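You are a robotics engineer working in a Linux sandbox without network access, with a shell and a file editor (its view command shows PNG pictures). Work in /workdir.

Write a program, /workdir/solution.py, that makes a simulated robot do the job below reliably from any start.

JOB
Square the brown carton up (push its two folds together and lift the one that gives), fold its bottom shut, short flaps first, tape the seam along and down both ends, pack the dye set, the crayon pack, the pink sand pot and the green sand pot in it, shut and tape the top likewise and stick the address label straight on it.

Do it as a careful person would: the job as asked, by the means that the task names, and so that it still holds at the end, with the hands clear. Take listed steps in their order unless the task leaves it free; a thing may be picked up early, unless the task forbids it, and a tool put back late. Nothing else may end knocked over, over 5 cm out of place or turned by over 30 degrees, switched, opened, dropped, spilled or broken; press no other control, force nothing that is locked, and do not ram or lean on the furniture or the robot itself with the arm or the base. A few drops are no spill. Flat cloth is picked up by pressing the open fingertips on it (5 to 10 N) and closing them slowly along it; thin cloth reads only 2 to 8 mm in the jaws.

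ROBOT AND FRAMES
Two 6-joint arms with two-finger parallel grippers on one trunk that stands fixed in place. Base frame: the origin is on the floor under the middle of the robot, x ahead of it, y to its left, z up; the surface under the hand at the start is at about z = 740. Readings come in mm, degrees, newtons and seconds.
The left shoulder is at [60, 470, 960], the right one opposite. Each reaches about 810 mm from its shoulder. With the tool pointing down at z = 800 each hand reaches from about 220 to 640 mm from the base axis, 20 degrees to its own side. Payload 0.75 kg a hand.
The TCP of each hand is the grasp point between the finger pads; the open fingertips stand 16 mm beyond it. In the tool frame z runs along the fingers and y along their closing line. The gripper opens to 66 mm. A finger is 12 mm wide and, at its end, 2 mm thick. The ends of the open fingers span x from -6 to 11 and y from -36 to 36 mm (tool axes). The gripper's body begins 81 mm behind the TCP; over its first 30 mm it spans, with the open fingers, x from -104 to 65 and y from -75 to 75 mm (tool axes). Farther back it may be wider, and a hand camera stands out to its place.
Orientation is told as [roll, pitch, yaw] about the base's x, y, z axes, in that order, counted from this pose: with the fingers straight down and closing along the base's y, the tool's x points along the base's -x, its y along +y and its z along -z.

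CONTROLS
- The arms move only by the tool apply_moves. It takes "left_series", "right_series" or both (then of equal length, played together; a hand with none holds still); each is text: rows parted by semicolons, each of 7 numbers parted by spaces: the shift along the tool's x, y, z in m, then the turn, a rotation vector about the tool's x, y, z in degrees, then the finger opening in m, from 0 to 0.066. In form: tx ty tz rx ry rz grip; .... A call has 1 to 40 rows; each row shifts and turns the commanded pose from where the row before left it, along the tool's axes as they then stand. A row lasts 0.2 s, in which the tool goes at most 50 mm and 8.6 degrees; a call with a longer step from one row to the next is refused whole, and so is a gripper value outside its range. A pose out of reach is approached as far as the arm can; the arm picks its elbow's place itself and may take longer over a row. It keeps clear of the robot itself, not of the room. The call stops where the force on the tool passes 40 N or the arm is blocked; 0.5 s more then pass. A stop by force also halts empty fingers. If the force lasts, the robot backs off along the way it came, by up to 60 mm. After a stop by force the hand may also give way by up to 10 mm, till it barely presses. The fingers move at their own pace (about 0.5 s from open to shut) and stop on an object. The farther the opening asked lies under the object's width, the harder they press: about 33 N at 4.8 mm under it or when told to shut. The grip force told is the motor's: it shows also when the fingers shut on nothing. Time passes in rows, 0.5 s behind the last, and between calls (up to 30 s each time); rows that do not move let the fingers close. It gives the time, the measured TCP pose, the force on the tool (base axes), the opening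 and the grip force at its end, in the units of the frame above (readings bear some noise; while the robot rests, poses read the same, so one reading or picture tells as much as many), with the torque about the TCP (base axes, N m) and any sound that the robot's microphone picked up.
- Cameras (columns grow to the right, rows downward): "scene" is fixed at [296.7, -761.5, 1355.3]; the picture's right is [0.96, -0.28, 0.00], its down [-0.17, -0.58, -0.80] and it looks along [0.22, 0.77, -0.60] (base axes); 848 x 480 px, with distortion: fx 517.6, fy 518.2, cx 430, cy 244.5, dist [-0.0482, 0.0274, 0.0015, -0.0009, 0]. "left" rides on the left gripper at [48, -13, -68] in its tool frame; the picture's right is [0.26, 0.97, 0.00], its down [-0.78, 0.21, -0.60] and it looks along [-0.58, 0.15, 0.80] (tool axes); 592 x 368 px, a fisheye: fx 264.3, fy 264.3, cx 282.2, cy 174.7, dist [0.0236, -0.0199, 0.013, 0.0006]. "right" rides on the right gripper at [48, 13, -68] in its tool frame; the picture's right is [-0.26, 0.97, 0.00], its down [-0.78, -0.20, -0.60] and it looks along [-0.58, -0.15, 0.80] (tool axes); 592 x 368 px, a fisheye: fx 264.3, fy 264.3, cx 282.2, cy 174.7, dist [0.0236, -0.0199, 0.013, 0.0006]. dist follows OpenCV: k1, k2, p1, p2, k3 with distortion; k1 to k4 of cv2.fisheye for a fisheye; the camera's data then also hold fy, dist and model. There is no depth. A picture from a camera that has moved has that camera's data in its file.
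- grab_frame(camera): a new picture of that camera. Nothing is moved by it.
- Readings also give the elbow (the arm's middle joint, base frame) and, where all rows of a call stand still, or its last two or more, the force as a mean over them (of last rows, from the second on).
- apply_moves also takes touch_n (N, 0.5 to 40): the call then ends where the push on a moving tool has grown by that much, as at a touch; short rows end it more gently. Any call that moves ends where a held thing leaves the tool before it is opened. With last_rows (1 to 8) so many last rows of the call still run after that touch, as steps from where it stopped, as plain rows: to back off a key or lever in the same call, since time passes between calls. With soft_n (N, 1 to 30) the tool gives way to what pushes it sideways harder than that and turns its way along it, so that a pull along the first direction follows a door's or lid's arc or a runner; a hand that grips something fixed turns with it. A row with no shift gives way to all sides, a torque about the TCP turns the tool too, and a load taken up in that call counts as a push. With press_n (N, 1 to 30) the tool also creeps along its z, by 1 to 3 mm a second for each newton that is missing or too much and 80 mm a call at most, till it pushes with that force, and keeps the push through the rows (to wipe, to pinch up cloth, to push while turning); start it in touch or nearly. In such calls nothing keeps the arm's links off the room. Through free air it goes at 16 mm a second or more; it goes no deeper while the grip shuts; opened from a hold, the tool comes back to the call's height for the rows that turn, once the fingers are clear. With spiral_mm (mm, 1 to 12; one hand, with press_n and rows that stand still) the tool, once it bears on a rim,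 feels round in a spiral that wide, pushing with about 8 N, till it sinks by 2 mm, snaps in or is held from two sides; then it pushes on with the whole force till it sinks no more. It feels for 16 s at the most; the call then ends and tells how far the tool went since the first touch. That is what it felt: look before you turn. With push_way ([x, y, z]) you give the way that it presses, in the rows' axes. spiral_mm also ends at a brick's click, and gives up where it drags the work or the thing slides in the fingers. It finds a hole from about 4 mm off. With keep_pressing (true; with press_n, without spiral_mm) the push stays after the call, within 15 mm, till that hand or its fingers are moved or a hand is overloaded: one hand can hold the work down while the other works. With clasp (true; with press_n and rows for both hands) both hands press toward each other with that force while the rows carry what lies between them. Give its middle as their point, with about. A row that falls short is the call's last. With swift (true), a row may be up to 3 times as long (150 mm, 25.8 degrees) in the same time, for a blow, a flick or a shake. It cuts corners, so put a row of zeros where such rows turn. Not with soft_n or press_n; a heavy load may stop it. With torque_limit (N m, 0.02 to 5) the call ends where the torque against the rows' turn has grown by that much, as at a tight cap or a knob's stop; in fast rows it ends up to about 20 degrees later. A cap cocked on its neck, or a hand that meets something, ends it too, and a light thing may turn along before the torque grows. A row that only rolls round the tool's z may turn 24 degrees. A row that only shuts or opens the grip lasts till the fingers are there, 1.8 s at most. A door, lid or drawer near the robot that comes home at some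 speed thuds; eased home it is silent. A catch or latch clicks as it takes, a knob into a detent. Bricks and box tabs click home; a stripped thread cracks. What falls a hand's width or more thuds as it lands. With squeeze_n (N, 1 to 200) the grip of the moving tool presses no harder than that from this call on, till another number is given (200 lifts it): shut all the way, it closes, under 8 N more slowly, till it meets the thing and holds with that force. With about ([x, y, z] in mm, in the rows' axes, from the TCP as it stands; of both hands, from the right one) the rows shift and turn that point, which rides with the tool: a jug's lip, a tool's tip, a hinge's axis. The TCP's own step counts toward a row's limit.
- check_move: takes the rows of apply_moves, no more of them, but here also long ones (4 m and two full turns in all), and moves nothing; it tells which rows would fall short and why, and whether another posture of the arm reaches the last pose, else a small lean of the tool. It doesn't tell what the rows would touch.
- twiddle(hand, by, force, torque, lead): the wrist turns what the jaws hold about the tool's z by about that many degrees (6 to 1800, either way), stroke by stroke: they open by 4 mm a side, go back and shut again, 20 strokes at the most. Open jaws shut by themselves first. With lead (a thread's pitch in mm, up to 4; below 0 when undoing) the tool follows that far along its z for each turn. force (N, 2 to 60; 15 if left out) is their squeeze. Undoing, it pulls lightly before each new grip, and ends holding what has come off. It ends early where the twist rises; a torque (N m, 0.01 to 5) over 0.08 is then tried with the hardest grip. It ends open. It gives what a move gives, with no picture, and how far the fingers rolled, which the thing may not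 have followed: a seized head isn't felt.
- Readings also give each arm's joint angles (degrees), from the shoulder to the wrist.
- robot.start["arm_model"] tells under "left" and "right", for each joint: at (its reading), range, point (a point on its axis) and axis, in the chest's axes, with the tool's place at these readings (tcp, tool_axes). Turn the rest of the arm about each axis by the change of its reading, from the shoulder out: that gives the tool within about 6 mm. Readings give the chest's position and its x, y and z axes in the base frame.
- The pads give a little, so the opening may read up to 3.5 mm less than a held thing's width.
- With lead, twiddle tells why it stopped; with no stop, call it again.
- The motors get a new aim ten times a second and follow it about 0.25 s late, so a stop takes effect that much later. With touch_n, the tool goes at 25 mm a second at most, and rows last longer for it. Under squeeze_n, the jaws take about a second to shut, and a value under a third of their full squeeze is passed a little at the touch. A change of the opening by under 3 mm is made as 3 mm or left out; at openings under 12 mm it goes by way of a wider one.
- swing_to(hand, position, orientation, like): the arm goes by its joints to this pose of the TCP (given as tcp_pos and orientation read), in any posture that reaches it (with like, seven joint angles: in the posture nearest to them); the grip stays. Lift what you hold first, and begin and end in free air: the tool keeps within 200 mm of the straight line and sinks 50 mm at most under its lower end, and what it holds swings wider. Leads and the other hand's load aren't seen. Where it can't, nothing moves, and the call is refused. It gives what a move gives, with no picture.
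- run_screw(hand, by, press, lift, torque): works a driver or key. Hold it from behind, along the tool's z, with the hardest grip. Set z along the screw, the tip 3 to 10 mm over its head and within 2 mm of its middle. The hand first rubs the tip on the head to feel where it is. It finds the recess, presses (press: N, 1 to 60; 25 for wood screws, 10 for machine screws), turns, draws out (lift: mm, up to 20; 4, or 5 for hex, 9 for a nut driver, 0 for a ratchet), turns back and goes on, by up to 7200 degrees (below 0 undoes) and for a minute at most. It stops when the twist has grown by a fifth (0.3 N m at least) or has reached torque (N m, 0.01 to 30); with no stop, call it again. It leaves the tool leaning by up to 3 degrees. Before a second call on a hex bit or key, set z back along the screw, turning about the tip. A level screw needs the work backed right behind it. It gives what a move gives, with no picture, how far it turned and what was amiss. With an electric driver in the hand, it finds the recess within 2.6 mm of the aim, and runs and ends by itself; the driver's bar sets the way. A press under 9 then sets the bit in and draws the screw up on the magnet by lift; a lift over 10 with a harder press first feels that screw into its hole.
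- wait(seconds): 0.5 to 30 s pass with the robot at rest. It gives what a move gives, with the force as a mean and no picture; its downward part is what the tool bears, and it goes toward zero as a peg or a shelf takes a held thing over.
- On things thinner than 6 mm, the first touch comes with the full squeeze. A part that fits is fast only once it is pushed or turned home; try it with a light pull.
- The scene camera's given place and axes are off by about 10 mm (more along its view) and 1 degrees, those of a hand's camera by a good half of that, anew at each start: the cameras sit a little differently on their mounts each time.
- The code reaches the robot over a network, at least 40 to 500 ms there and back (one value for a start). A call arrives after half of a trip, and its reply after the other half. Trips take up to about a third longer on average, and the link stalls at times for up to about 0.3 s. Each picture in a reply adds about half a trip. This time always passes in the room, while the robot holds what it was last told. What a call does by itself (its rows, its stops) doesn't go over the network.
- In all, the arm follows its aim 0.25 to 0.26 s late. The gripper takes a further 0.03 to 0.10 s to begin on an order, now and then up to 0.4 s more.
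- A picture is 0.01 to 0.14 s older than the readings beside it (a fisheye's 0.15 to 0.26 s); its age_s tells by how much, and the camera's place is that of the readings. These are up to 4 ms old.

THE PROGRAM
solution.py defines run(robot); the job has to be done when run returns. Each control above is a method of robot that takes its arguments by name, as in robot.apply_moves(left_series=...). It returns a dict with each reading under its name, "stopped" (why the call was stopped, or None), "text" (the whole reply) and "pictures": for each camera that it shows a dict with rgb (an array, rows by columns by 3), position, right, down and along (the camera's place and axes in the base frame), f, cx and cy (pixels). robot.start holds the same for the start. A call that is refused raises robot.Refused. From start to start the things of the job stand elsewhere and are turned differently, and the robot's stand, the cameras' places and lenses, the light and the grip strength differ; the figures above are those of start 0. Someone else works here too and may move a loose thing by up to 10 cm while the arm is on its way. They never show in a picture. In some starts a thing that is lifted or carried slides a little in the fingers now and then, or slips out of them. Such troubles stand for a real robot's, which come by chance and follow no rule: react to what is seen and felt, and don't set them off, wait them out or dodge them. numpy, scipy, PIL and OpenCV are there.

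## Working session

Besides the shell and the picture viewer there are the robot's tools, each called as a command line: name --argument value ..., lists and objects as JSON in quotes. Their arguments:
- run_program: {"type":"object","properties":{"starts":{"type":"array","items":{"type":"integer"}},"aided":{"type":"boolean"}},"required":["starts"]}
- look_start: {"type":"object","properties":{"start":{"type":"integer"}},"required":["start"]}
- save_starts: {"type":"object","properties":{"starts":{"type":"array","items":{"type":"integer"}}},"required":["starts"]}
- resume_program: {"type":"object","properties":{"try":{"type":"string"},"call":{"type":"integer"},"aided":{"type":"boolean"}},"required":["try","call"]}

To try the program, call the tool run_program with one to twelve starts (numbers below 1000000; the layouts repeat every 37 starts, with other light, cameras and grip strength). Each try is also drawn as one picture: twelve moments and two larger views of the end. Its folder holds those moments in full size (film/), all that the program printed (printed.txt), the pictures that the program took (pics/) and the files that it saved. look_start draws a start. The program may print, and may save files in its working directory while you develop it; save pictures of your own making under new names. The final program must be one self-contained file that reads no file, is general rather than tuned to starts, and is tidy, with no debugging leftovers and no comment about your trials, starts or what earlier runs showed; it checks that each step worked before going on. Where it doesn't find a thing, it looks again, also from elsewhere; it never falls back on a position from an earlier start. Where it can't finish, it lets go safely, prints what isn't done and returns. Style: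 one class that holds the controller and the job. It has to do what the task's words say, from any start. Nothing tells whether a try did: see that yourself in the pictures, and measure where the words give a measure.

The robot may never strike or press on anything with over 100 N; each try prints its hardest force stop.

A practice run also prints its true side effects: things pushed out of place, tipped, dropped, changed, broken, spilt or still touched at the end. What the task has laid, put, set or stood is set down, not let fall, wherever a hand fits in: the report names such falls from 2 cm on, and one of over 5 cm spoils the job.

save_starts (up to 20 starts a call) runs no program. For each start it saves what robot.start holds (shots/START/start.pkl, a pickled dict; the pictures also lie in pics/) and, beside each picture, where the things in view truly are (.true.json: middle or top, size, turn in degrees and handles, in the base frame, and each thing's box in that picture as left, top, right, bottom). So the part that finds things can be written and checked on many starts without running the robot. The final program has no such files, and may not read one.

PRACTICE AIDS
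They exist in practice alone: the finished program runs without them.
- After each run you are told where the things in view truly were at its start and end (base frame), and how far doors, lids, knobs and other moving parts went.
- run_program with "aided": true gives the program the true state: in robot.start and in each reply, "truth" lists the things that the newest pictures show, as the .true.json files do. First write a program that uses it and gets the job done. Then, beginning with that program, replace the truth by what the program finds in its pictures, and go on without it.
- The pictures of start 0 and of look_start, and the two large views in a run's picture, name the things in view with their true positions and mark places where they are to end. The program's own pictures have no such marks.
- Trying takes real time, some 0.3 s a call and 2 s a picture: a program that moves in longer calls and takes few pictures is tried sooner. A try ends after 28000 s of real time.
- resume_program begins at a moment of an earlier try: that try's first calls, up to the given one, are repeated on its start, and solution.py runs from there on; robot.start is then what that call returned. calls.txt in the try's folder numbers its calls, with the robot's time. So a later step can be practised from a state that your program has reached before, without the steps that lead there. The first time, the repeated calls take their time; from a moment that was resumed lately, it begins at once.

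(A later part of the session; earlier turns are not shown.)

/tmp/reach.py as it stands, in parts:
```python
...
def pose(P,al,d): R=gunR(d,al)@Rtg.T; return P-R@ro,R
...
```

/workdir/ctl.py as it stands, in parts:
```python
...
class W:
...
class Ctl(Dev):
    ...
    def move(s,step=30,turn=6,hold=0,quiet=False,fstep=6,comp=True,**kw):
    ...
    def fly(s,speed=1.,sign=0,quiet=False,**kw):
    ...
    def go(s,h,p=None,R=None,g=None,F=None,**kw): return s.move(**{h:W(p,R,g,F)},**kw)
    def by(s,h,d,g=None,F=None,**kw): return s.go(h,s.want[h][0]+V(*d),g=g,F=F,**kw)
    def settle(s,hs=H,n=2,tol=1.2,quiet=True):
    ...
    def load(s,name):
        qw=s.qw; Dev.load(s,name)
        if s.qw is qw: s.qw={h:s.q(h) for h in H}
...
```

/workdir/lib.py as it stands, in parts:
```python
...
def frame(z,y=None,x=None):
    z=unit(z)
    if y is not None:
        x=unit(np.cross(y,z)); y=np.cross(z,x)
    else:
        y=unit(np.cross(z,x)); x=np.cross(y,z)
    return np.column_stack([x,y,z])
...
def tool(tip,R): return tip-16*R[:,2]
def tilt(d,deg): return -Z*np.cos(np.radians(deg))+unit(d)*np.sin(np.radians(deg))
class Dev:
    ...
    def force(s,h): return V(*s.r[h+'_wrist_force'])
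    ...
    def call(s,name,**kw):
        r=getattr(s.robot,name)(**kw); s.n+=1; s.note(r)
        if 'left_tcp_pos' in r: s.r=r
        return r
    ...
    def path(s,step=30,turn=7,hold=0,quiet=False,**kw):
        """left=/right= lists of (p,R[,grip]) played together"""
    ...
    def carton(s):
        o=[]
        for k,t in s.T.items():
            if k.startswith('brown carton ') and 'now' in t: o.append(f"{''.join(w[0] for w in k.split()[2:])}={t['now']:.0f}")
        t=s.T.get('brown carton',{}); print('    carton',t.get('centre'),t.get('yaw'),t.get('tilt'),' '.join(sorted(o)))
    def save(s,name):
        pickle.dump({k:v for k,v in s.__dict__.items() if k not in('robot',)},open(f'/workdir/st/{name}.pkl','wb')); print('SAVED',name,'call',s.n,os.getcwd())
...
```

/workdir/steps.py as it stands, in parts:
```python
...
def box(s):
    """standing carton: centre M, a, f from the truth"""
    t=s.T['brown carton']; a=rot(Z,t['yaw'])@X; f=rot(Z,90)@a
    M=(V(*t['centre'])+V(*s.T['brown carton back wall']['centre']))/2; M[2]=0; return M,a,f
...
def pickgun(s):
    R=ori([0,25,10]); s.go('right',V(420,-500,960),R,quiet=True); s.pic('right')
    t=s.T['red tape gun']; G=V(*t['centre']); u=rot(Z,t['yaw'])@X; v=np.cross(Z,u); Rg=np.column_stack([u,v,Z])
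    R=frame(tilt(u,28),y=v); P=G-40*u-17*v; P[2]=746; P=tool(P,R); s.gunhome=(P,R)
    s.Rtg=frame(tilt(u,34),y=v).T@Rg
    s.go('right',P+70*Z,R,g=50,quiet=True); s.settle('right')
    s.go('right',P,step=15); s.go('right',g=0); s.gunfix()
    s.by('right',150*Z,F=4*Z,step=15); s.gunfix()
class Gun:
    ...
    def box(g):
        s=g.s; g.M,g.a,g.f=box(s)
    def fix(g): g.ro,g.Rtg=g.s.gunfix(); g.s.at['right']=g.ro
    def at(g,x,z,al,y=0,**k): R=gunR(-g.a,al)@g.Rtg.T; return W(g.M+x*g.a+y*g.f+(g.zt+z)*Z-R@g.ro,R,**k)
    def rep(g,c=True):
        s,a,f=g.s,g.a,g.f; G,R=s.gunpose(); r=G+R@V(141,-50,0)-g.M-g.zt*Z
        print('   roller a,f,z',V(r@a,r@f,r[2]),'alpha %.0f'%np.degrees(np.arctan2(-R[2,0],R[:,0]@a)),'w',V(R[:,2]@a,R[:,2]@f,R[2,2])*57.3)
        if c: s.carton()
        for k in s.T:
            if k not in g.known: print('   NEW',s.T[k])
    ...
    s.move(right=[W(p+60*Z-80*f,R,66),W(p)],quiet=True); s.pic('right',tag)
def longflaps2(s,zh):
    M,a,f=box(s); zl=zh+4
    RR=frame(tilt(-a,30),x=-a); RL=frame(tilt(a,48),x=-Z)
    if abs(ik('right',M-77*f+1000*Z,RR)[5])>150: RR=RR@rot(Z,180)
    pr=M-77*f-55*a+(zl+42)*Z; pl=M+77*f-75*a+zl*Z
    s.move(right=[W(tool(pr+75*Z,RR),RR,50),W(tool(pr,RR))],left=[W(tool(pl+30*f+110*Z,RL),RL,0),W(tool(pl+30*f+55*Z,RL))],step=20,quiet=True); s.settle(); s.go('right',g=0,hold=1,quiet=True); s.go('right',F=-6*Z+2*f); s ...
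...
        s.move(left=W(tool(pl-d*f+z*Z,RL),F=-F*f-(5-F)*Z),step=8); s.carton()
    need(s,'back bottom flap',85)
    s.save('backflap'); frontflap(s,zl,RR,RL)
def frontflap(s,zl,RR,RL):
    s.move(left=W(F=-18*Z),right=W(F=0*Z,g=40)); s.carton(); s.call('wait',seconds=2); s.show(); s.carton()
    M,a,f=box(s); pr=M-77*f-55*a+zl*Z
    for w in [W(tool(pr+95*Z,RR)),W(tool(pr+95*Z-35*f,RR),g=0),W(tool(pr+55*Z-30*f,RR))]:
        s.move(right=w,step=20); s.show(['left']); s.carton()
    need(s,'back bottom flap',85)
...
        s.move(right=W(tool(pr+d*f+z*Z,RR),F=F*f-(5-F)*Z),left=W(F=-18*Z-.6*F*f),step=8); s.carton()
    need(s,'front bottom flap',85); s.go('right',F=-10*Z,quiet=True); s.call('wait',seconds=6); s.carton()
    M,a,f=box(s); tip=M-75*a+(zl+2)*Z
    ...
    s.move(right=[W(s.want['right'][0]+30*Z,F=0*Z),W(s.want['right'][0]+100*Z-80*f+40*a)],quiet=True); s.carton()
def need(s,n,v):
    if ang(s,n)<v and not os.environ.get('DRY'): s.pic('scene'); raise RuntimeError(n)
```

```bash
cd /workdir; bash lg | cut -c1-130
```

```text
[115|265]  l p=[327.3 -11.2 928. ] e=[0.5 0.9 3.3] eo=[ 0.1 -0.1  0.1] F=[ 1.2 -4.6  4.2] g=0.0/17.8  
    carton [291.0, -164.0, 864.0] -46.0 90 bbf=90 btf=2 bw=93 fbf=1 ftf=2 lbf=91 ltf=-1 lw=87 rbf=92 rtf=1 rw=87
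F a,f,z [-5.   1.3 19.1] e [0.3 1.6 3.3]
    carton [290.0, -165.0, 864.0] -46.0 90 bbf=90 btf=1 bw=93 fbf=-1 ftf=3 lbf=91 ltf=-1 lw=87 rbf=92 rtf=1 rw=87
F a,f,z [-5.6  1.5 19.3] e [0.2 3.  3.1]
    carton [290.0, -165.0, 864.0] -46.0 90 bbf=90 btf=1 bw=93 fbf=-1 ftf=3 lbf=91 ltf=-1 lw=87 rbf=92 rtf=1 rw=87
F a,f,z [-5.3  1.  19. ] e [-0.9  1.7  3.2]
    carton [290.0, -165.0, 864.0] -46.0 90 bbf=90 btf=1 bw=93 fbf=-1 ftf=3 lbf=91 ltf=-1 lw=87 rbf=92 rtf=1 rw=87
F a,f,z [ 3.6 -0.9 15.7] e [-1.6  1.9  3.2]
    carton [290.0, -165.0, 864.0] -46.0 90 bbf=90 btf=1 bw=93 fbf=-1 ftf=3 lbf=91 ltf=-1 lw=87 rbf=92 rtf=1 rw=87
F a,f,z [ 3.3 -3.2 16. ] e [-0.8  1.5  3.3]
    carton [290.0, -165.0, 864.0] -46.0 90 bbf=90 btf=1 bw=93 fbf=-1 ftf=3 lbf=91 ltf=-1 lw=87 rbf=92 rtf=1 rw=87
F a,f,z [ 2.3 -1.2 15.4] e [-0.9  1.9  3.3]
    carton [290.0, -165.0, 864.0] -46.0 90 bbf=90 btf=1 bw=93 fbf=-1 ftf=3 lbf=91 ltf=-1 lw=87 rbf=92 rtf=1 rw=87
F a,f,z [ 2.4 -1.9 15.6] e [-1.2  0.3  3.6]
    carton [290.0, -165.0, 864.0] -46.0 90 bbf=90 btf=1 bw=93 fbf=-1 ftf=3 lbf=91 ltf=-1 lw=87 rbf=92 rtf=1 rw=87
F a,f,z [-5.8  1.3 18.7] e [-0.5  2.2  3.4]
    carton [290.0, -165.0, 864.0] -46.0 90 bbf=90 btf=1 bw=93 fbf=-1 ftf=3 lbf=91 ltf=-1 lw=87 rbf=92 rtf=1 rw=87
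side
F a,f,z [ 1.  -2.2 14.8] e [-1.4  1.7  3.4]
    carton [290.0, -165.0, 864.0] -46.0 90 bbf=90 btf=1 bw=93 fbf=-1 ftf=3 lbf=91 ltf=-1 lw=87 rbf=92 rtf=1 rw=87
F a,f,z [ 2.9 -1.7 15.3] e [-1.1  1.9  3.5]
    carton [290.0, -165.0, 864.0] -46.0 90 bbf=90 btf=1 bw=93 fbf=-1 ftf=3 lbf=91 ltf=-1 lw=87 rbf=92 rtf=1 rw=87
F a,f,z [ 2.4 -2.3 15.7] e [-0.6  2.6  3.9]
    carton [290.0, -165.0, 864.0] -46.0 90 bbf=89 btf=1 bw=93 fbf=-1 ftf=3 lbf=91 ltf=-1 lw=87 rbf=92 rtf=1 rw=87
F a,f,z [-5.2  2.7  2.4] e [-10.2   6.7 -27.9]
    carton [284.0, -186.0, 864.0] -41.0 90 bbf=53 btf=-2 bw=93 fbf=-1 ftf=2 lbf=90 ltf=-1 lw=87 rbf=92 rtf=1 rw=87
F a,f,z [-4.7  3.   0.7] e [-10.1   7.6 -28.3]
    carton [283.0, -193.0, 864.0] -39.0 90 bbf=53 btf=-2 bw=93 fbf=-1 ftf=2 lbf=90 ltf=-1 lw=87 rbf=92 rtf=1 rw=87
F a,f,z [-4.   2.8  2.8] e [ -9.6   8.1 -29.2]
    carton [282.0, -200.0, 864.0] -36.0 90 bbf=53 btf=-1 bw=93 fbf=-1 ftf=2 lbf=90 ltf=-1 lw=87 rbf=92 rtf=1 rw=87
light
[133|292]  l p=[326.   -5.6 902.1] e=[ -0.8   6.5 -22.6] eo=[2.6 1.1 0.6] F=[ 0.2 -0.4 -2.5] g=0.0/17.7  
F a,f,z [-5.1  2.2  0.7] e [-2.7  4.2 -9.2]
    carton [282.0, -203.0, 864.0] -36.0 90 bbf=53 btf=-1 bw=93 fbf=-1 ftf=2 lbf=90 ltf=-1 lw=87 rbf=92 rtf=1 rw=87
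F a,f,z [-5.3  2.3  1.2] e [-2.8  2.8 -9.8]
    carton [282.0, -203.0, 864.0] -36.0 90 bbf=53 btf=-1 bw=93 fbf=-1 ftf=2 lbf=90 ltf=-1 lw=87 rbf=92 rtf=1 rw=87
F a,f,z [ 7.7 -2.1 -2. ] e [ -2.7   2.1 -13.4]
    carton [281.0, -204.0, 864.0] -35.0 90 bbf=53 btf=-1 bw=93 fbf=-1 ftf=2 lbf=90 ltf=-1 lw=87 rbf=92 rtf=1 rw=87
F a,f,z [ 6.3 -2.9 -3.1] e [ -3.    2.6 -12.9]
    carton [281.0, -204.0, 864.0] -35.0 90 bbf=53 btf=-1 bw=93 fbf=-1 ftf=2 lbf=90 ltf=-1 lw=87 rbf=92 rtf=1 rw=87
air
[138|299]  l p=[326.9 -11.3 980.2] e=[ 0.1  0.8 -4.5] eo=[ 0.8  0.  -0.3] F=[ 0.7 -0.8 -2.8] g=0.0/17.1  
F a,f,z [-5.2  3.   0.3] e [-0.   0.1 -1. ]
    carton [281.0, -204.0, 864.0] -35.0 90 bbf=53 btf=-1 bw=93 fbf=-1 ftf=2 lbf=90 ltf=-1 lw=87 rbf=92 rtf=1 rw=87
F a,f,z [-6.6  1.9 -0.7] e [-1.1 -0.1 -1.3]
    carton [281.0, -204.0, 864.0] -35.0 90 bbf=53 btf=-1 bw=93 fbf=-1 ftf=2 lbf=90 ltf=-1 lw=87 rbf=92 rtf=1 rw=87
F a,f,z [ 8.  -3.  -0.8] e [ 0.5  0.6 -4.7]
    carton [281.0, -204.0, 864.0] -35.0 90 bbf=53 btf=-1 bw=93 fbf=-1 ftf=2 lbf=90 ltf=-1 lw=87 rbf=92 rtf=1 rw=87
F a,f,z [ 6.3 -2.9 -1.1] e [-0.1 -0.3 -3.9]
    carton [281.0, -204.0, 864.0] -35.0 90 bbf=53 btf=-1 bw=93 fbf=-1 ftf=2 lbf=90 ltf=-1 lw=87 rbf=92 rtf=1 rw=87
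```

```bash
cd /workdir; cat > solution.py <<'E'
import sys; sys.path.insert(0,'/workdir')
from steps import *
def run(robot):
    s=Ctl(robot); s.load('backflap'); zl=912; RL=s.want['left'][1]; M,a,f=box(s)
    s.move(left=W(s.want['left'][0]+20*f-10*a,F=-8*Z),step=5)
    s.move(right=W(F=0*Z,g=40),quiet=True); s.by('right',100*Z+60*a,quiet=True)
    def drag(d):
        s.by('right',d,step=3,quiet=True); F=s.force('right'); e=s.pose('right')[0]-s.want['right'][0]; print('F a,f,z',V(F@a,F@f,F[2]),'e',V(e@a,e@f,e[2]),s.T['brown carton']['centre'])
    for name,R,g in (('vert shut',frame(-Z,x=-f),0),('vert open',frame(-Z,x=-f),50),('tilt20 open',frame(tilt(f,20),x=-f),50),('roll20 shut',frame(tilt(-a,20),x=-f),0)):
        M,a,f=box(s); tip=M+55*a+35*f+915*Z; print(name)
        s.move(right=W(tool(tip+(110 if name=='vert shut' else 25)*Z,R),R,g,0*Z),quiet=True); s.move(right=W(tool(tip+15*Z,R)),quiet=True); s.move(right=W(tool(tip,R),F=-12*Z),step=5,quiet=True)
        for d in (15,-30,15): drag(d*a)
        s.by('right',25*Z,F=0*Z,quiet=True)
E
python3 dry.py backflap >/dev/null
```

```text
dry ok, time 316.30000000000007
```

resume_program --try "049_start9" --call 114 --aided true

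```text
start 9: the program ran to its end; ended at 316 s after 31 calls; force stops 0; side effects: party carton back bottom is still touched; picture: runs/052_start9/film.png
truly, at the start (base frame, mm): brown carton middle [437.0, -64.0, 742.0], turned -93.0 degrees; dye set middle [321.0, 134.0, 756.0], turned 102.0 degrees; brown carton inside top [395.0, -62.0, 818.0], turned -93.0 degrees; crayon pack middle [460.0, 193.0, 751.0], turned 107.0 degrees; sand pot middle [335.0, 304.0, 759.0], turned -78.0 degrees; sand pot middle [422.0, 339.0, 759.0], turned -13.0 degrees; address label middle [611.0, 151.0, 815.0], turned -103.0 degrees; brown carton left bottom flap middle [356.0, -25.0, 748.0], turned to 0.0 degrees (shut 90.0, open 0.0); brown carton front bottom flap middle [351.0, -60.0, 742.0], turned to 0.0 degrees (shut 90.0, open 0.0); brown carton left wall middle [439.0, -29.0, 748.0], turned to 2.0 degrees (shut 90.0, open 0.0); brown carton back bottom flap middle [343.0, -209.0, 751.0], turned to 0.0 degrees (shut 90.0, open 0.0); brown carton left top flap middle [521.0, -33.0, 748.0], turned to 0.0 degrees (shut 90.0, open 0.0); brown carton back wall middle [429.0, -214.0, 751.0], turned to 178.0 degrees (shut 90.0, open 0.0); brown carton front top flap middle [523.0, -69.0, 742.0], turned to 0.0 degrees (shut 90.0, open 0.0); brown carton right bottom flap middle [345.0, -245.0, 744.0], turned to -0.0 degrees (shut 90.0, open 0.0); brown carton right wall middle [427.0, -249.0, 744.0], turned to 2.0 degrees (shut 90.0, open 0.0)
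truly, at the end (base frame, mm): brown carton middle [292.0, -163.0, 864.0], turned -46.0 degrees; brown carton inside top [348.0, -110.0, 906.0], turned -46.0 degrees; crayon pack middle [461.0, 194.0, 751.0], turned 107.0 degrees; sand pot middle [335.0, 304.0, 759.0], turned -78.0 degrees; sand pot middle [422.0, 339.0, 759.0], turned -13.0 degrees; address label middle [611.0, 151.0, 815.0], turned -103.0 degrees; brown carton left bottom flap middle [298.0, -60.0, 908.0], turned to 90.4 degrees (shut 90.0, open 0.0); brown carton right bottom flap middle [402.0, -164.0, 907.0], turned to 91.8 degrees (shut 90.0, open 0.0); brown carton back bottom flap middle [380.0, -88.0, 912.0], turned to 90.4 degrees (shut 90.0, open 0.0); brown carton left wall middle [273.0, -31.0, 864.0], turned to 87.4 degrees (shut 90.0, open 0.0); brown carton right wall middle [427.0, -193.0, 864.0], turned to 87.4 degrees (shut 90.0, open 0.0); brown carton back wall middle [408.0, -61.0, 864.0], turned to 92.6 degrees (shut 90.0, open 0.0); brown carton front bottom flap middle [293.0, -162.0, 950.0], turned to 1.2 degrees (shut 90.0, open 0.0); brown carton left top flap middle [272.0, -30.0, 782.0], turned to -1.2 degrees (shut 90.0, open 0.0); brown carton right top flap middle [427.0, -193.0, 782.0], turned to 0.8 degrees (shut 90.0, open 0.0); brown carton front top flap middle [293.0, -162.0, 778.0], turned to 0.8 degrees (shut 90.0, open 0.0)
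truly, parts that move: brown carton left bottom flap turns from 90 (shut) to 0 (open) degrees: 0 at the start, 0 to 91.1 on the way, 90.4 at the end; brown carton front bottom flap turns from 90 (shut) to 0 (open) degrees: 0 at the start, 0 to 1.5 on the way, 1.2 at the end; brown carton left wall turns from 90 (shut) to 0 (open) degrees: 2 at the start, 2 to 87.4 on the way, 87.4 at the end; brown carton back bottom flap turns from 90 (shut) to 0 (open) degrees: 0 at the start, 0 to 90.4 on the way, 90.4 at the end; brown carton left top flap turns from 90 (shut) to 0 (open) degrees: 0 at the start, -1.2 to 0 on the way, -1.2 at the end; brown carton back wall turns from 90 (shut) to 0 (open) degrees: 178 at the start, 92.6 to 178 on the way, 92.6 at the end; brown carton front top flap turns from 90 (shut) to 0 (open) degrees: 0 at the start, -1.2 to 2.2 on the way, 0.8 at the end; brown carton right bottom flap turns from 90 (shut) to 0 (open) degrees: -0 at the start, -0 to 91.8 on the way, 91.8 at the end
```

```bash
cd /workdir; bash lg | cut -c1-130
```

```text
[115|265]  l p=[319.8  -4.9 928.2] e=[1.4 1.4 3.5] eo=[-0.5 -0.4  0.2] F=[ 1.  -4.2  7.8] g=0.0/17.8  
vert shut
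F a,f,z [-4.4  1.3 15.4] e [-13.7   0.6  -1.2] [293.0, -162.0, 864.0]
F a,f,z [ 3.8 -1.2 14.6] e [16.   0.1 -1.2] [293.0, -162.0, 864.0]
F a,f,z [-0.5  2.8 14.8] e [ 1.1  0.2 -1.2] [293.0, -162.0, 864.0]
vert open
F a,f,z [-3.7 -3.7 13.9] e [-11.6   0.1  -0.8] [293.0, -162.0, 864.0]
F a,f,z [ 3.9 -6.3 14.8] e [17.2  0.1 -0.5] [294.0, -161.0, 864.0]
F a,f,z [ 0.8  2.3 16.7] e [ 2.8  0.2 -0.6] [294.0, -161.0, 864.0]
tilt20 open
F a,f,z [-4.3 -0.  17.3] e [-10.5  -0.8   0.5] [294.0, -161.0, 864.0]
F a,f,z [ 4.1 -2.4 17.4] e [18.7 -1.3  0.9] [294.0, -161.0, 864.0]
F a,f,z [-0.   2.1 17.6] e [ 4.3 -1.1  0.8] [294.0, -161.0, 864.0]
roll20 shut
F a,f,z [-4.1 -5.  16. ] e [-12.5   2.1   1.5] [294.0, -161.0, 864.0]
F a,f,z [ 5.1  4.5 13.8] e [17.3  0.5  1.6] [294.0, -161.0, 864.0]
F a,f,z [-1.8 -5.1 14.7] e [2.5 1.5 1.3] [294.0, -161.0, 864.0]
```

```bash
cd /workdir
python3 - <<'E'
t=open('steps.py').read()
i=t.index('def longflaps2'); j=t.index('def need')
t=t[:i]+'''def longflaps2(s,zh):
    M,a,f=box(s); zl=zh+4; oL=13*f; oR=-7*f
    RR=frame(tilt(-a,30),x=-a); RL=frame(tilt(a,22),x=-f)
    pr=M-77*f-55*a+(zl+42)*Z+oR; pl=M+77*f-85*a+zl*Z+oL
    s.move(right=[W(tool(pr+75*Z,RR),RR,50),W(tool(pr,RR))],left=[W(tool(pl+35*f+110*Z,RL),RL,0),W(tool(pl+35*f+55*Z,RL))],step=20,quiet=True); s.settle(); s.go('right',g=0,hold=1,quiet=True); s.go('right',F=-6*Z+2*f); s.carton()
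    for d,z,F in ((0,52,3),(18,46,5),(32,34,3),(40,18,1),(42,2,0)):
        s.move(left=W(tool(pl-d*f+z*Z,RL),F=-F*f-(5-F)*Z),step=8); s.carton()
    need(s,'back bottom flap',85)
    s.move(left=W(F=-18*Z),right=W(F=0*Z,g=40),quiet=True)
    M,a,f=box(s); pr=M-77*f-55*a+zl*Z+oR
    s.move(right=[W(tool(pr+95*Z,RR)),W(tool(pr+95*Z-35*f,RR),g=0),W(tool(pr+55*Z-30*f,RR))],step=20,quiet=True)
    for d,z,F in ((0,52,3),(20,46,5),(36,34,3),(45,18,1),(48,2,0)):
        s.move(right=W(tool(pr+d*f+z*Z,RR),F=F*f-(5-F)*Z),left=W(F=-18*Z-.6*F*f),step=8); s.carton()
    need(s,'front bottom flap',85); s.go('right',F=-10*Z,quiet=True); s.call('wait',seconds=6); s.carton()
    M,a,f=box(s); tip=M-80*a+(zl+2)*Z+oL; RT=frame(tilt(a,24),x=-Z)
    s.move(right=[W(s.want['right'][0]+55*Z,F=0*Z),W(s.want['right'][0]+100*Z-80*f+80*a)],quiet=True)
    s.move(left=[W(s.want['left'][0]+65*Z,F=0*Z),W(tool(tip+65*Z,RT),RT,g=66)],step=15,quiet=True); s.carton(); s.settle('left')
    s.move(left=W(tool(tip,RT),F=-8*Z),step=10,quiet=True); s.go('left',F=-16*Z); s.carton()
'''+t[j:]
open('steps.py','w').write(t)
E
cat > solution.py <<'E'
import sys; sys.path.insert(0,'/workdir')
from steps import *
def run(robot):
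    s=Ctl(robot); s.load('bothover'); zh=908
    longflaps2(s,zh); s.save('closed45'); need(s,'front bottom flap',87); need(s,'back bottom flap',87)
    pickgun(s); s.move(right=W(s.want['right'][0]+120*Z)); g=Gun(s); at=g.at; a=g.a
    s.move(right=[at(170,70,70,y=-80),at(130,45,100)],step=25,turn=5); s.settle('right'); s.pic('scene'); g.box(); g.fix(); g.rep(); s.save('gun45')
    s.move(right=[at(150,20,120),at(145,-55,150)],step=12,turn=4); g.fix(); s.move(right=at(138,-55,150),step=8); g.rep(); s.save('farwall')
    s.move(right=at(126,-55,150),step=3); g.rep(0)
    for F in (2,4,6): s.move(right=at(126,-55,150,F=-F*a),step=4); g.rep(0)
    for z in (-40,-25,-10,0):
        s.move(right=at(126,z,150),step=4); g.rep(0)
    s.carton(); s.pic('scene')
    s.move(right=at(135,15,125,F=0*Z),step=4); g.rep(0)
    s.move(right=at(105,25,110),step=4); g.rep(0)
    s.move(right=at(105,12,110,F=-5*Z),step=4); g.rep(0)
    s.move(right=at(50,12,110,F=-5*Z),step=4); g.rep()
E
python3 dry.py bothover >/dev/null
```

```text
dry ok, time 352.39999999999986
```

resume_program --try "036_start9" --call 104 --aided true

```text
start 9: the program crashed; ended at 264 s after 11 calls; force stops 0; side effects: party carton back bottom is still touched; party carton front bottom is still touched; picture: runs/053_start9/film.png
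truly, at the start (base frame, mm): brown carton middle [437.0, -64.0, 742.0], turned -93.0 degrees; dye set middle [321.0, 134.0, 756.0], turned 102.0 degrees; brown carton inside top [395.0, -62.0, 818.0], turned -93.0 degrees; crayon pack middle [460.0, 193.0, 751.0], turned 107.0 degrees; sand pot middle [335.0, 304.0, 759.0], turned -78.0 degrees; sand pot middle [422.0, 339.0, 759.0], turned -13.0 degrees; address label middle [611.0, 151.0, 815.0], turned -103.0 degrees; brown carton left bottom flap middle [356.0, -25.0, 748.0], turned to 0.0 degrees (shut 90.0, open 0.0); brown carton front bottom flap middle [351.0, -60.0, 742.0], turned to 0.0 degrees (shut 90.0, open 0.0); brown carton left wall middle [439.0, -29.0, 748.0], turned to 2.0 degrees (shut 90.0, open 0.0); brown carton back bottom flap middle [343.0, -209.0, 751.0], turned to 0.0 degrees (shut 90.0, open 0.0); brown carton left top flap middle [521.0, -33.0, 748.0], turned to 0.0 degrees (shut 90.0, open 0.0); brown carton back wall middle [429.0, -214.0, 751.0], turned to 178.0 degrees (shut 90.0, open 0.0); brown carton front top flap middle [523.0, -69.0, 742.0], turned to 0.0 degrees (shut 90.0, open 0.0); brown carton right bottom flap middle [345.0, -245.0, 744.0], turned to -0.0 degrees (shut 90.0, open 0.0); brown carton right wall middle [427.0, -249.0, 744.0], turned to 2.0 degrees (shut 90.0, open 0.0)
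truly, at the end (base frame, mm): brown carton middle [287.0, -170.0, 864.0], turned -45.0 degrees; dye set middle [321.0, 134.0, 756.0], turned 102.0 degrees; brown carton inside top [341.0, -116.0, 906.0], turned -45.0 degrees; crayon pack middle [461.0, 194.0, 751.0], turned 107.0 degrees; sand pot middle [335.0, 304.0, 759.0], turned -78.0 degrees; address label middle [611.0, 151.0, 815.0], turned -103.0 degrees; brown carton front bottom flap middle [289.0, -168.0, 950.0], turned to 4.9 degrees (shut 90.0, open 0.0); brown carton back bottom flap middle [392.0, -76.0, 948.0], turned to 19.5 degrees (shut 90.0, open 0.0); brown carton left bottom flap middle [291.0, -67.0, 907.0], turned to 91.1 degrees (shut 90.0, open 0.0); brown carton back wall middle [401.0, -67.0, 864.0], turned to 92.6 degrees (shut 90.0, open 0.0); brown carton left wall middle [265.0, -39.0, 864.0], turned to 87.4 degrees (shut 90.0, open 0.0); brown carton right bottom flap middle [397.0, -170.0, 907.0], turned to 91.8 degrees (shut 90.0, open 0.0); brown carton left top flap middle [265.0, -38.0, 781.0], turned to -1.2 degrees (shut 90.0, open 0.0); brown carton back top flap middle [401.0, -67.0, 778.0], turned to -0.3 degrees (shut 90.0, open 0.0); brown carton front top flap middle [289.0, -168.0, 778.0], turned to 5.1 degrees (shut 90.0, open 0.0); brown carton right wall middle [422.0, -198.0, 864.0], turned to 87.4 degrees (shut 90.0, open 0.0)
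truly, parts that move: brown carton left bottom flap turns from 90 (shut) to 0 (open) degrees: 0 at the start, 0 to 91.3 on the way, 91.1 at the end; brown carton front bottom flap turns from 90 (shut) to 0 (open) degrees: 0 at the start, -1.4 to 4.9 on the way, 4.9 at the end; brown carton left wall turns from 90 (shut) to 0 (open) degrees: 2 at the start, 2 to 87.4 on the way, 87.4 at the end; brown carton back bottom flap turns from 90 (shut) to 0 (open) degrees: 0 at the start, 0 to 19.5 on the way, 19.5 at the end; brown carton left top flap turns from 90 (shut) to 0 (open) degrees: 0 at the start, -1.2 to 0 on the way, -1.2 at the end; brown carton back wall turns from 90 (shut) to 0 (open) degrees: 178 at the start, 92.6 to 178 on the way, 92.6 at the end; brown carton front top flap turns from 90 (shut) to 0 (open) degrees: 0 at the start, 0 to 5.1 on the way, 5.1 at the end; brown carton right bottom flap turns from 90 (shut) to 0 (open) degrees: -0 at the start, -0 to 91.9 on the way, 91.8 at the end
Traceback (most recent call last):
  File "solution.py", line 5, in run
    longflaps2(s,zh); s.save('closed45'); need(s,'front bottom flap',87); need(s,'back bottom flap',87)
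    ~~~~~~~~~~^^^^^^
  File "/workdir/steps.py", line 151, in longflaps2
    need(s,'back bottom flap',85)
    ~~~~^^^^^^^^^^^^^^^^^^^^^^^^^
  File "/workdir/steps.py", line 163, in need
    if ang(s,n)<v and not os.environ.get('DRY'): s.pic('scene'); raise RuntimeError(n)
                                                                 ^^^^^^^^^^^^^^^^^^^^^
RuntimeError: back bottom flap
```

```bash
cd /workdir; bash lg | cut -c1-140
```

```text
[109|256]  r p=[ 260.9 -135.7  969.1] e=[ 3.5 -1.2  1.2] eo=[ 0.3 -0.2 -0. ] F=[ 2.   4.  -0.2] g=2.4/22.2  
    carton [290.0, -165.0, 864.0] -46.0 90 bbf=1 btf=1 bw=93 fbf=-0 ftf=0 lbf=91 ltf=-1 lw=87 rbf=92 rtf=1 rw=87
[110|258]  l p=[347.9  18.5 978.2] e=[-4.1  0.5 -0.6] eo=[ 0.3  0.4 -0.4] F=[-1.   8.7 -1.3] g=0.0/17.4  
    carton [291.0, -166.0, 864.0] -46.0 90 bbf=7 btf=1 bw=93 fbf=0 ftf=0 lbf=91 ltf=-1 lw=87 rbf=92 rtf=1 rw=87
[111|259]  l p=[342.4   7.5 976.8] e=[3.3 2.  4. ] eo=[-0.1 -0.3  0.3] F=[ 1.  12.   1.1] g=0.0/17.9  
    carton [289.0, -168.0, 864.0] -47.0 90 bbf=15 btf=1 bw=93 fbf=3 ftf=1 lbf=91 ltf=-1 lw=87 rbf=92 rtf=1 rw=87
[112|260]  l p=[344.2   6.9 963.8] e=[15.2 11.2  3. ] eo=[ 0.1 -0.7  1.3] F=[6.  5.9 7. ] g=0.0/17.5  
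    carton [288.0, -169.0, 864.0] -46.0 90 bbf=17 btf=1 bw=93 fbf=3 ftf=3 lbf=91 ltf=-1 lw=87 rbf=92 rtf=1 rw=87
[113|262]  l p=[347.8   7.3 946.2] e=[24.5 17.1  1.4] eo=[ 0.8 -0.8  2.2] F=[5.1 6.2 8.3] g=0.0/17.6  
    carton [287.0, -169.0, 864.0] -45.0 90 bbf=18 btf=0 bw=93 fbf=4 ftf=4 lbf=91 ltf=-1 lw=87 rbf=92 rtf=1 rw=87
[114|263]  l p=[351.    9.1 932.2] e=[29.2 20.3  3.4] eo=[ 0.9 -1.1  3.2] F=[ 4.7  9.5 11.8] g=0.0/17.9  
    carton [287.0, -170.0, 864.0] -45.0 90 bbf=20 btf=-0 bw=93 fbf=5 ftf=5 lbf=91 ltf=-1 lw=87 rbf=92 rtf=1 rw=87
```

```bash
cd /workdir; python3 - <<'E'
t=open('steps.py').read()
t=t.replace("RR=frame(tilt(-a,30),x=-a); RL=frame(tilt(a,22),x=-f)","RR=frame(tilt(-a,36),x=-Z); RL=frame(tilt(a,48),x=-Z); RT=frame(tilt(a,22),x=-Z)")
t=t.replace("pr=M-77*f-55*a+(zl+42)*Z+oR; pl=M+77*f-85*a+zl*Z+oL","pr=M-77*f-45*a+(zl+45)*Z+oR; pl=M+77*f-80*a+zl*Z+oL")
t=t.replace("((0,52,3),(18,46,5),(32,34,3),(40,18,1),(42,2,0))","((0,54,3),(22,50,5),(38,36,3),(44,18,1),(44,4,0))")
t=t.replace("    s.move(left=W(F=-18*Z),right=W(F=0*Z,g=40),quiet=True)\n    M,a,f=box(s); pr=M-77*f-55*a+zl*Z+oR","    s.move(left=[W(tool(pl-40*f+2*Z,RT),RT),W(F=-18*Z)]); s.carton(); s.move(right=W(F=0*Z,g=40),quiet=True)\n    M,a,f=box(s); pr=M-77*f-45*a+zl*Z+oR")
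t=t.replace("((0,52,3),(20,46,5),(36,34,3),(45,18,1),(48,2,0))","((0,54,3),(22,48,5),(38,36,3),(46,18,1),(48,2,0))")
open('steps.py','w').write(t)
E
python3 dry.py bothover >/dev/null
```

```text
dry ok, time 354.1999999999998
```

resume_program --try "036_start9" --call 104 --aided true

```text
start 9: the program crashed; ended at 313 s after 35 calls; force stops 0; side effects: party carton back bottom is still touched; party carton front bottom is still touched; party gun is still touched; picture: runs/054_start9/film.png
truly, at the start (base frame, mm): brown carton middle [437.0, -64.0, 742.0], turned -93.0 degrees; dye set middle [321.0, 134.0, 756.0], turned 102.0 degrees; brown carton inside top [395.0, -62.0, 818.0], turned -93.0 degrees; crayon pack middle [460.0, 193.0, 751.0], turned 107.0 degrees; sand pot middle [335.0, 304.0, 759.0], turned -78.0 degrees; sand pot middle [422.0, 339.0, 759.0], turned -13.0 degrees; address label middle [611.0, 151.0, 815.0], turned -103.0 degrees; brown carton left bottom flap middle [356.0, -25.0, 748.0], turned to 0.0 degrees (shut 90.0, open 0.0); brown carton front bottom flap middle [351.0, -60.0, 742.0], turned to 0.0 degrees (shut 90.0, open 0.0); brown carton left wall middle [439.0, -29.0, 748.0], turned to 2.0 degrees (shut 90.0, open 0.0); brown carton back bottom flap middle [343.0, -209.0, 751.0], turned to 0.0 degrees (shut 90.0, open 0.0); brown carton left top flap middle [521.0, -33.0, 748.0], turned to 0.0 degrees (shut 90.0, open 0.0); brown carton back wall middle [429.0, -214.0, 751.0], turned to 178.0 degrees (shut 90.0, open 0.0); brown carton front top flap middle [523.0, -69.0, 742.0], turned to 0.0 degrees (shut 90.0, open 0.0); brown carton right bottom flap middle [345.0, -245.0, 744.0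], turned to -0.0 degrees (shut 90.0, open 0.0); brown carton right wall middle [427.0, -249.0, 744.0], turned to 2.0 degrees (shut 90.0, open 0.0)
truly, at the end (base frame, mm): brown carton middle [271.0, -161.0, 864.0], turned -53.0 degrees; dye set middle [321.0, 134.0, 756.0], turned 102.0 degrees; brown carton inside top [332.0, -115.0, 906.0], turned -53.0 degrees; crayon pack middle [461.0, 194.0, 751.0], turned 107.0 degrees; sand pot middle [335.0, 304.0, 759.0], turned -78.0 degrees; sand pot middle [422.0, 339.0, 759.0], turned -13.0 degrees; address label middle [611.0, 151.0, 815.0], turned -103.0 degrees; brown carton left bottom flap middle [288.0, -60.0, 908.0], turned to 90.0 degrees (shut 90.0, open 0.0); brown carton left wall middle [266.0, -28.0, 864.0], turned to 87.4 degrees (shut 90.0, open 0.0); red tape gun middle [452.0, -495.0, 1030.0], turned 8.0 degrees; brown carton back bottom flap middle [367.0, -97.0, 913.0], turned to 88.6 degrees (shut 90.0, open 0.0); brown carton front bottom flap middle [301.0, -138.0, 912.0], turned to 90.3 degrees (shut 90.0, open 0.0); brown carton back wall middle [397.0, -73.0, 864.0], turned to 92.6 degrees (shut 90.0, open 0.0); brown carton right bottom flap middle [380.0, -175.0, 907.0], turned to 91.8 degrees (shut 90.0, open 0.0); brown carton left top flap middle [266.0, -27.0, 782.0], turned to -1.2 degrees (shut 90.0, open 0.0); brown carton back top flap middle [397.0, -74.0, 778.0], turned to 0.7 degrees (shut 90.0, open 0.0)
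truly, parts that move: brown carton left bottom flap turns from 90 (shut) to 0 (open) degrees: 0 at the start, 0 to 91.3 on the way, 90 at the end; brown carton front bottom flap turns from 90 (shut) to 0 (open) degrees: 0 at the start, -1.4 to 90.3 on the way, 90.3 at the end; brown carton left wall turns from 90 (shut) to 0 (open) degrees: 2 at the start, 2 to 87.4 on the way, 87.4 at the end; brown carton back bottom flap turns from 90 (shut) to 0 (open) degrees: 0 at the start, 0 to 90.4 on the way, 88.6 at the end; brown carton left top flap turns from 90 (shut) to 0 (open) degrees: 0 at the start, -1.2 to 0 on the way, -1.2 at the end; brown carton back wall turns from 90 (shut) to 0 (open) degrees: 178 at the start, 92.6 to 178 on the way, 92.6 at the end; brown carton front top flap turns from 90 (shut) to 0 (open) degrees: 0 at the start, -4.6 to 2.5 on the way, 0.8 at the end; brown carton right bottom flap turns from 90 (shut) to 0 (open) degrees: -0 at the start, -0 to 91.9 on the way, 91.8 at the end
Traceback (most recent call last):
  File "solution.py", line 7, in run
    s.move(right=[at(170,70,70,y=-80),at(130,45,100)],step=25,turn=5); s.settle('right'); s.pic('scene'); g.box(); g.fix(); g.rep(); s.save('gun45')
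    ~~~~~~^^^^^^^^^^^^^^^^^^^^^^^^^^^^^^^^^^^^^^^^^^^^^^^^^^^^^^^^^^^
  File "/workdir/ctl.py", line 50, in move
    return s.play(pts,hold,quiet,comp,**kw)
           ~~~~~~^^^^^^^^^^^^^^^^^^^^^^^^^^
  File "/workdir/ctl.py", line 78, in play
    q=q[0] if q else s.joints(h,p,R,q0); way=np.clip(way+(q-q0)/.12,-1,1) if comp else way; q0=q
                     ~~~~~~~~^^^^^^^^^^
  File "/workdir/ctl.py", line 21, in joints
    if q is None or (q<LIM[:,0]).any() or (q>LIM[:,1]).any(): raise RuntimeError(f'unreachable {h} {p} {rpy(R)} {q}')
                                                              ^^^^^^^^^^^^^^^^^^^^^^^^^^^^^^^^^^^^^^^^^^^^^^^^^^^^^^^
RuntimeError: unreachable right [ 358.7 -265.4 1178. ] [  34.7   49.7 -114.4] [  43.7  -30.3  113.6  -25.3   43.4 -175.6]
```

```bash
cd /workdir; bash lg | cut -c1-140
```

```text
[109|256]  r p=[ 266.2 -143.2  970.1] e=[ 0.9 -0.5  0.2] eo=[ 0.4 -0.3  0. ] F=[4.2 2.8 3.3] g=2.4/23.0  
    carton [288.0, -166.0, 864.0] -46.0 90 bbf=1 btf=1 bw=93 fbf=0 ftf=-0 lbf=91 ltf=-1 lw=87 rbf=92 rtf=1 rw=87
[110|257]  l p=[349.9  20.  975.3] e=[-1.5  1.4 -1.4] eo=[ 0.2  0.3 -0.1] F=[-1.3  8.1  0.7] g=0.0/17.9  
    carton [288.0, -166.0, 864.0] -46.0 90 bbf=8 btf=1 bw=93 fbf=0 ftf=0 lbf=91 ltf=-1 lw=87 rbf=92 rtf=1 rw=87
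[111|259]  l p=[338.3   6.8 973.6] e=[2.7 3.5 0.9] eo=[ 0.5 -0.1 -0.2] F=[ 0.7 13.1  1.4] g=0.0/17.5  
    carton [286.0, -168.0, 864.0] -46.0 89 bbf=22 btf=1 bw=93 fbf=3 ftf=0 lbf=91 ltf=-1 lw=87 rbf=92 rtf=1 rw=87
[112|260]  l p=[330.8  -4.  963.8] e=[6.7 3.8 5.1] eo=[-0.1 -0.4  0.3] F=[-0.1 10.2  6.1] g=0.0/17.8  
    carton [286.0, -169.0, 864.0] -47.0 90 bbf=38 btf=1 bw=93 fbf=2 ftf=2 lbf=91 ltf=-1 lw=87 rbf=92 rtf=1 rw=87
[113|262]  l p=[328.5  -7.4 944.9] e=[8.7 4.5 4.2] eo=[-0.1 -0.4  0.6] F=[1.6 0.5 9.9] g=0.0/17.1  
    carton [286.0, -169.0, 864.0] -47.0 90 bbf=62 btf=1 bw=93 fbf=2 ftf=2 lbf=91 ltf=-1 lw=87 rbf=92 rtf=1 rw=87
[114|263]  l p=[321.5 -11.1 928.8] e=[1.7 0.8 2.1] eo=[ 0.  -0.   0.2] F=[-0.2 -0.9  8.4] g=0.0/17.2  
    carton [287.0, -168.0, 864.0] -47.0 90 bbf=90 btf=2 bw=93 fbf=1 ftf=2 lbf=91 ltf=-1 lw=87 rbf=92 rtf=1 rw=87
[115|265]  l p=[320.6 -18.  929.5] e=[-6.1 -4.6  0.7] eo=[-0.4  0.1 -1.3] F=[-1.4 -1.  18.8] g=0.0/17.7  
    carton [288.0, -167.0, 864.0] -47.0 90 bbf=90 btf=3 bw=93 fbf=0 ftf=0 lbf=91 ltf=-1 lw=87 rbf=92 rtf=1 rw=87
[118|270]  l p=[322.8 -15.9 929.5] e=[-3.9 -2.5  0.7] eo=[-0.1  0.1 -0.9] F=[-1.4  4.2 18.5] g=0.0/17.7  
[118|270]  r p=[ 263.9 -149.2  979. ] e=[ 3.4 -1.5  0.1] eo=[ 0.2 -0.2 -0.6] F=[-6.6 -5.2  1.1] g=0.0/16.0  
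    carton [290.0, -165.0, 864.0] -47.0 90 bbf=90 btf=6 bw=93 fbf=9 ftf=-2 lbf=90 ltf=-1 lw=87 rbf=92 rtf=1 rw=87
[119|272]  l p=[326.  -13.  929.3] e=[-0.7  0.4  0.5] eo=[ 0.3  0.  -0.6] F=[ 1.1  2.3 21.8] g=0.0/17.5  
[119|272]  r p=[ 280.  -135.1  975. ] e=[ 3.4 -2.4  2.1] eo=[-0.2 -0.1 -1. ] F=[-6.6 -6.6  1.4] g=0.0/16.1  
    carton [294.0, -162.0, 864.0] -46.0 90 bbf=90 btf=8 bw=93 fbf=22 ftf=-2 lbf=90 ltf=-1 lw=87 rbf=92 rtf=1 rw=87
[120|273]  l p=[328.6 -10.7 928.8] e=[ 1.9  2.7 -0. ] eo=[ 0.5  0.  -0.6] F=[-2.   8.1 22.5] g=0.0/17.7  
[120|273]  r p=[ 291.7 -123.   965.3] e=[ 3.4 -1.2  4.4] eo=[ 0.3 -0.2 -0.9] F=[-5.5 -7.6  7.5] g=0.0/16.2  
    carton [297.0, -160.0, 864.0] -46.0 90 bbf=90 btf=11 bw=93 fbf=38 ftf=-2 lbf=90 ltf=-1 lw=87 rbf=92 rtf=1 rw=87
[121|275]  l p=[328.7 -10.7 928.8] e=[ 2.   2.7 -0. ] eo=[ 0.6  0.1 -0.5] F=[-0.7  4.7 23.2] g=0.0/17.2  
[121|275]  r p=[ 296.3 -115.9  947.5] e=[2.2 0.5 4.6] eo=[ 0.6 -0.3 -0.4] F=[-2.8 -4.2  8.9] g=0.0/16.1  
    carton [297.0, -160.0, 864.0] -46.0 90 bbf=90 btf=11 bw=93 fbf=69 ftf=-5 lbf=90 ltf=-1 lw=87 rbf=92 rtf=1 rw=87
[122|276]  l p=[327.9 -11.3 929. ] e=[1.2 2.1 0.2] eo=[ 0.4  0.2 -0.4] F=[-2.5  5.2 19.6] g=0.0/17.7  
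[122|276]  r p=[ 297.6 -114.9  935.8] e=[2.  0.1 8.9] eo=[ 1.2 -0.2 -0.2] F=[ 1.  -2.  17.8] g=0.0/16.0  
    carton [296.0, -161.0, 864.0] -46.0 90 bbf=90 btf=11 bw=93 fbf=90 ftf=-4 lbf=90 ltf=-1 lw=87 rbf=92 rtf=1 rw=87
    carton [297.0, -160.0, 864.0] -46.0 90 bbf=90 btf=11 bw=93 fbf=90 ftf=-4 lbf=90 ltf=-1 lw=87 rbf=92 rtf=1 rw=87
    carton [272.0, -160.0, 864.0] -53.0 90 bbf=53 btf=2 bw=93 fbf=53 ftf=-1 lbf=90 ltf=-1 lw=87 rbf=92 rtf=1 rw=87
[130|294]  l p=[303.4 -37.4 930. ] e=[-0.4  0.8  1.4] eo=[-0.1 -0.1  0.1] F=[-0.4 -1.9 21.9] g=64.8/0.1  
    carton [271.0, -161.0, 864.0] -53.0 90 bbf=88 btf=1 bw=93 fbf=90 ftf=1 lbf=90 ltf=-1 lw=87 rbf=92 rtf=1 rw=87
SAVED closed45 call 130 /workdir/runs/054_start9
[136|307]  r p=[ 396.1 -523.   759.9] e=[-4.1 -2.  -0.2] eo=[-0.5  1.1 -0.4] F=[-8.7  1.4  9.1] g=50.8/0.8  
[137|309]  r p=[ 397.2 -520.7  759.9] e=[-3.   0.3 -0.2] eo=[-0.4  0.8 -0.3] F=[-4.3  1.   4.2] g=21.6/23.0  
   gun  roller [ 591.6 -521.7  769. ] in tool [-174.6  -33.6   79.3] slip(u,v,w) [ 0.4 -6.9 -1.6] alpha 0 w [ 0. -0. 57.]
[138|312]  r p=[ 399.8 -519.7  906.5] e=[-0.4  1.3 -3.6] eo=[ 0.1  0.2 -0.5] F=[ 0.2 -0.2 -8. ] g=21.6/22.8  
   gun  roller [ 596.9 -520.8  893.2] in tool [-165.6  -33.7  102.3] slip(u,v,w) [ 0.8  0.7 -0.6] alpha 7 w [ 7.  0. 57.]
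[139|313]  r p=[ 401.3 -520.6 1025.8] e=[ 1.1  0.4 -4.3] eo=[ 0.5  0.4 -0. ] F=[ 1.3 -0.8 -7.6] g=21.6/23.4  
   gun  roller [ 598.7 -523.9 1012.1] in tool [-165.4  -37.6  101.9] slip(u,v,w) [ 0.8  0.6 -1.6] alpha 7 w [ 7. -0. 57.]
```

```bash
cd /workdir; cat > solution.py <<'E'
import sys; sys.path.insert(0,'/workdir')
from steps import *
def run(robot):
    s=Ctl(robot); s.load('closed45'); zh=908
    pickgun(s); s.move(right=W(s.want['right'][0]+120*Z)); g=Gun(s); at=g.at; a=g.a; print(s.q('right'))
    s.fly(right=at(175,40,125),sign=1,speed=.8); print(s.q('right')); s.settle('right'); s.pic('scene'); g.box(); g.fix(); g.rep(); s.save('gun45')
    s.move(right=[at(145,-55,150)],step=12,turn=4); g.fix(); s.move(right=at(138,-55,150),step=8); g.rep(); s.save('farwall')
    s.move(right=at(126,-55,150),step=3); g.rep(0)
    for F in (2,4,6): s.move(right=at(126,-55,150,F=-F*a),step=4); g.rep(0)
    for z in (-40,-25,-10,0):
        s.move(right=at(126,z,150),step=4); g.rep(0)
    s.carton(); s.pic('scene')
    s.move(right=at(135,15,125,F=0*Z),step=4); g.rep(0)
    s.move(right=at(105,25,110),step=4); g.rep(0)
    s.move(right=at(105,12,110,F=-5*Z),step=4); g.rep(0)
    s.move(right=at(70,12,115,F=-5*Z),step=4); g.rep()
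E
python3 dry.py closed45 >/dev/null; grep -n "^\[ " /tmp/dry/log.txt
```

```text
10:[ -6.9   6.1  97.5  67.6  61.8 131.4]dry ok, time 352.8000000000001
```

resume_program --try "054_start9" --call 130 --aided true

```text
start 9: the program ran to its end; ended at 355 s after 28 calls; force stops 0; side effects: party carton back bottom is still touched; party carton front bottom is still touched; party gun is still touched; picture: runs/055_start9/film.png
truly, at the start (base frame, mm): brown carton middle [437.0, -64.0, 742.0], turned -93.0 degrees; dye set middle [321.0, 134.0, 756.0], turned 102.0 degrees; brown carton inside top [395.0, -62.0, 818.0], turned -93.0 degrees; crayon pack middle [460.0, 193.0, 751.0], turned 107.0 degrees; sand pot middle [335.0, 304.0, 759.0], turned -78.0 degrees; sand pot middle [422.0, 339.0, 759.0], turned -13.0 degrees; address label middle [611.0, 151.0, 815.0], turned -103.0 degrees; brown carton left bottom flap middle [356.0, -25.0, 748.0], turned to 0.0 degrees (shut 90.0, open 0.0); brown carton front bottom flap middle [351.0, -60.0, 742.0], turned to 0.0 degrees (shut 90.0, open 0.0); brown carton left wall middle [439.0, -29.0, 748.0], turned to 2.0 degrees (shut 90.0, open 0.0); brown carton back bottom flap middle [343.0, -209.0, 751.0], turned to 0.0 degrees (shut 90.0, open 0.0); brown carton left top flap middle [521.0, -33.0, 748.0], turned to 0.0 degrees (shut 90.0, open 0.0); brown carton back wall middle [429.0, -214.0, 751.0], turned to 178.0 degrees (shut 90.0, open 0.0); brown carton front top flap middle [523.0, -69.0, 742.0], turned to 0.0 degrees (shut 90.0, open 0.0); brown carton right bottom flap middle [345.0, -245.0, 744.0], turned to -0.0 degrees (shut 90.0, open 0.0); brown carton right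 wall middle [427.0, -249.0, 744.0], turned to 2.0 degrees (shut 90.0, open 0.0)
truly, at the end (base frame, mm): brown carton middle [271.0, -161.0, 864.0], turned -53.0 degrees; dye set middle [321.0, 134.0, 756.0], turned 102.0 degrees; crayon pack middle [461.0, 194.0, 751.0], turned 107.0 degrees; sand pot middle [335.0, 304.0, 759.0], turned -78.0 degrees; sand pot middle [422.0, 339.0, 759.0], turned -13.0 degrees; address label middle [611.0, 151.0, 815.0], turned -103.0 degrees; brown carton left bottom flap middle [288.0, -60.0, 908.0], turned to 90.0 degrees (shut 90.0, open 0.0); brown carton left wall middle [266.0, -28.0, 864.0], turned to 87.4 degrees (shut 90.0, open 0.0); red tape gun middle [455.0, -279.0, 1027.0], turned 120.0 degrees; brown carton back bottom flap middle [367.0, -97.0, 913.0], turned to 88.7 degrees (shut 90.0, open 0.0); brown carton front bottom flap middle [301.0, -138.0, 912.0], turned to 90.3 degrees (shut 90.0, open 0.0); brown carton back wall middle [397.0, -73.0, 864.0], turned to 92.6 degrees (shut 90.0, open 0.0); brown carton right bottom flap middle [380.0, -175.0, 907.0], turned to 91.7 degrees (shut 90.0, open 0.0); brown carton left top flap middle [266.0, -27.0, 781.0], turned to -1.2 degrees (shut 90.0, open 0.0); brown carton back top flap middle [397.0, -74.0, 778.0], turned to 0.7 degrees (shut 90.0, open 0.0); brown carton front top flap middle [271.0, -161.0, 778.0], turned to 0.8 degrees (shut 90.0, open 0.0)
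truly, parts that move: brown carton left bottom flap turns from 90 (shut) to 0 (open) degrees: 0 at the start, 0 to 91.3 on the way, 90 at the end; brown carton front bottom flap turns from 90 (shut) to 0 (open) degrees: 0 at the start, -1.4 to 90.3 on the way, 90.3 at the end; brown carton left wall turns from 90 (shut) to 0 (open) degrees: 2 at the start, 2 to 87.4 on the way, 87.4 at the end; brown carton back bottom flap turns from 90 (shut) to 0 (open) degrees: 0 at the start, 0 to 90.4 on the way, 88.7 at the end; brown carton left top flap turns from 90 (shut) to 0 (open) degrees: 0 at the start, -1.2 to 0 on the way, -1.2 at the end; brown carton back wall turns from 90 (shut) to 0 (open) degrees: 178 at the start, 92.6 to 178 on the way, 92.6 at the end; brown carton front top flap turns from 90 (shut) to 0 (open) degrees: 0 at the start, -4.6 to 2.5 on the way, 0.8 at the end; brown carton right bottom flap turns from 90 (shut) to 0 (open) degrees: -0 at the start, -0 to 91.9 on the way, 91.7 at the end
```

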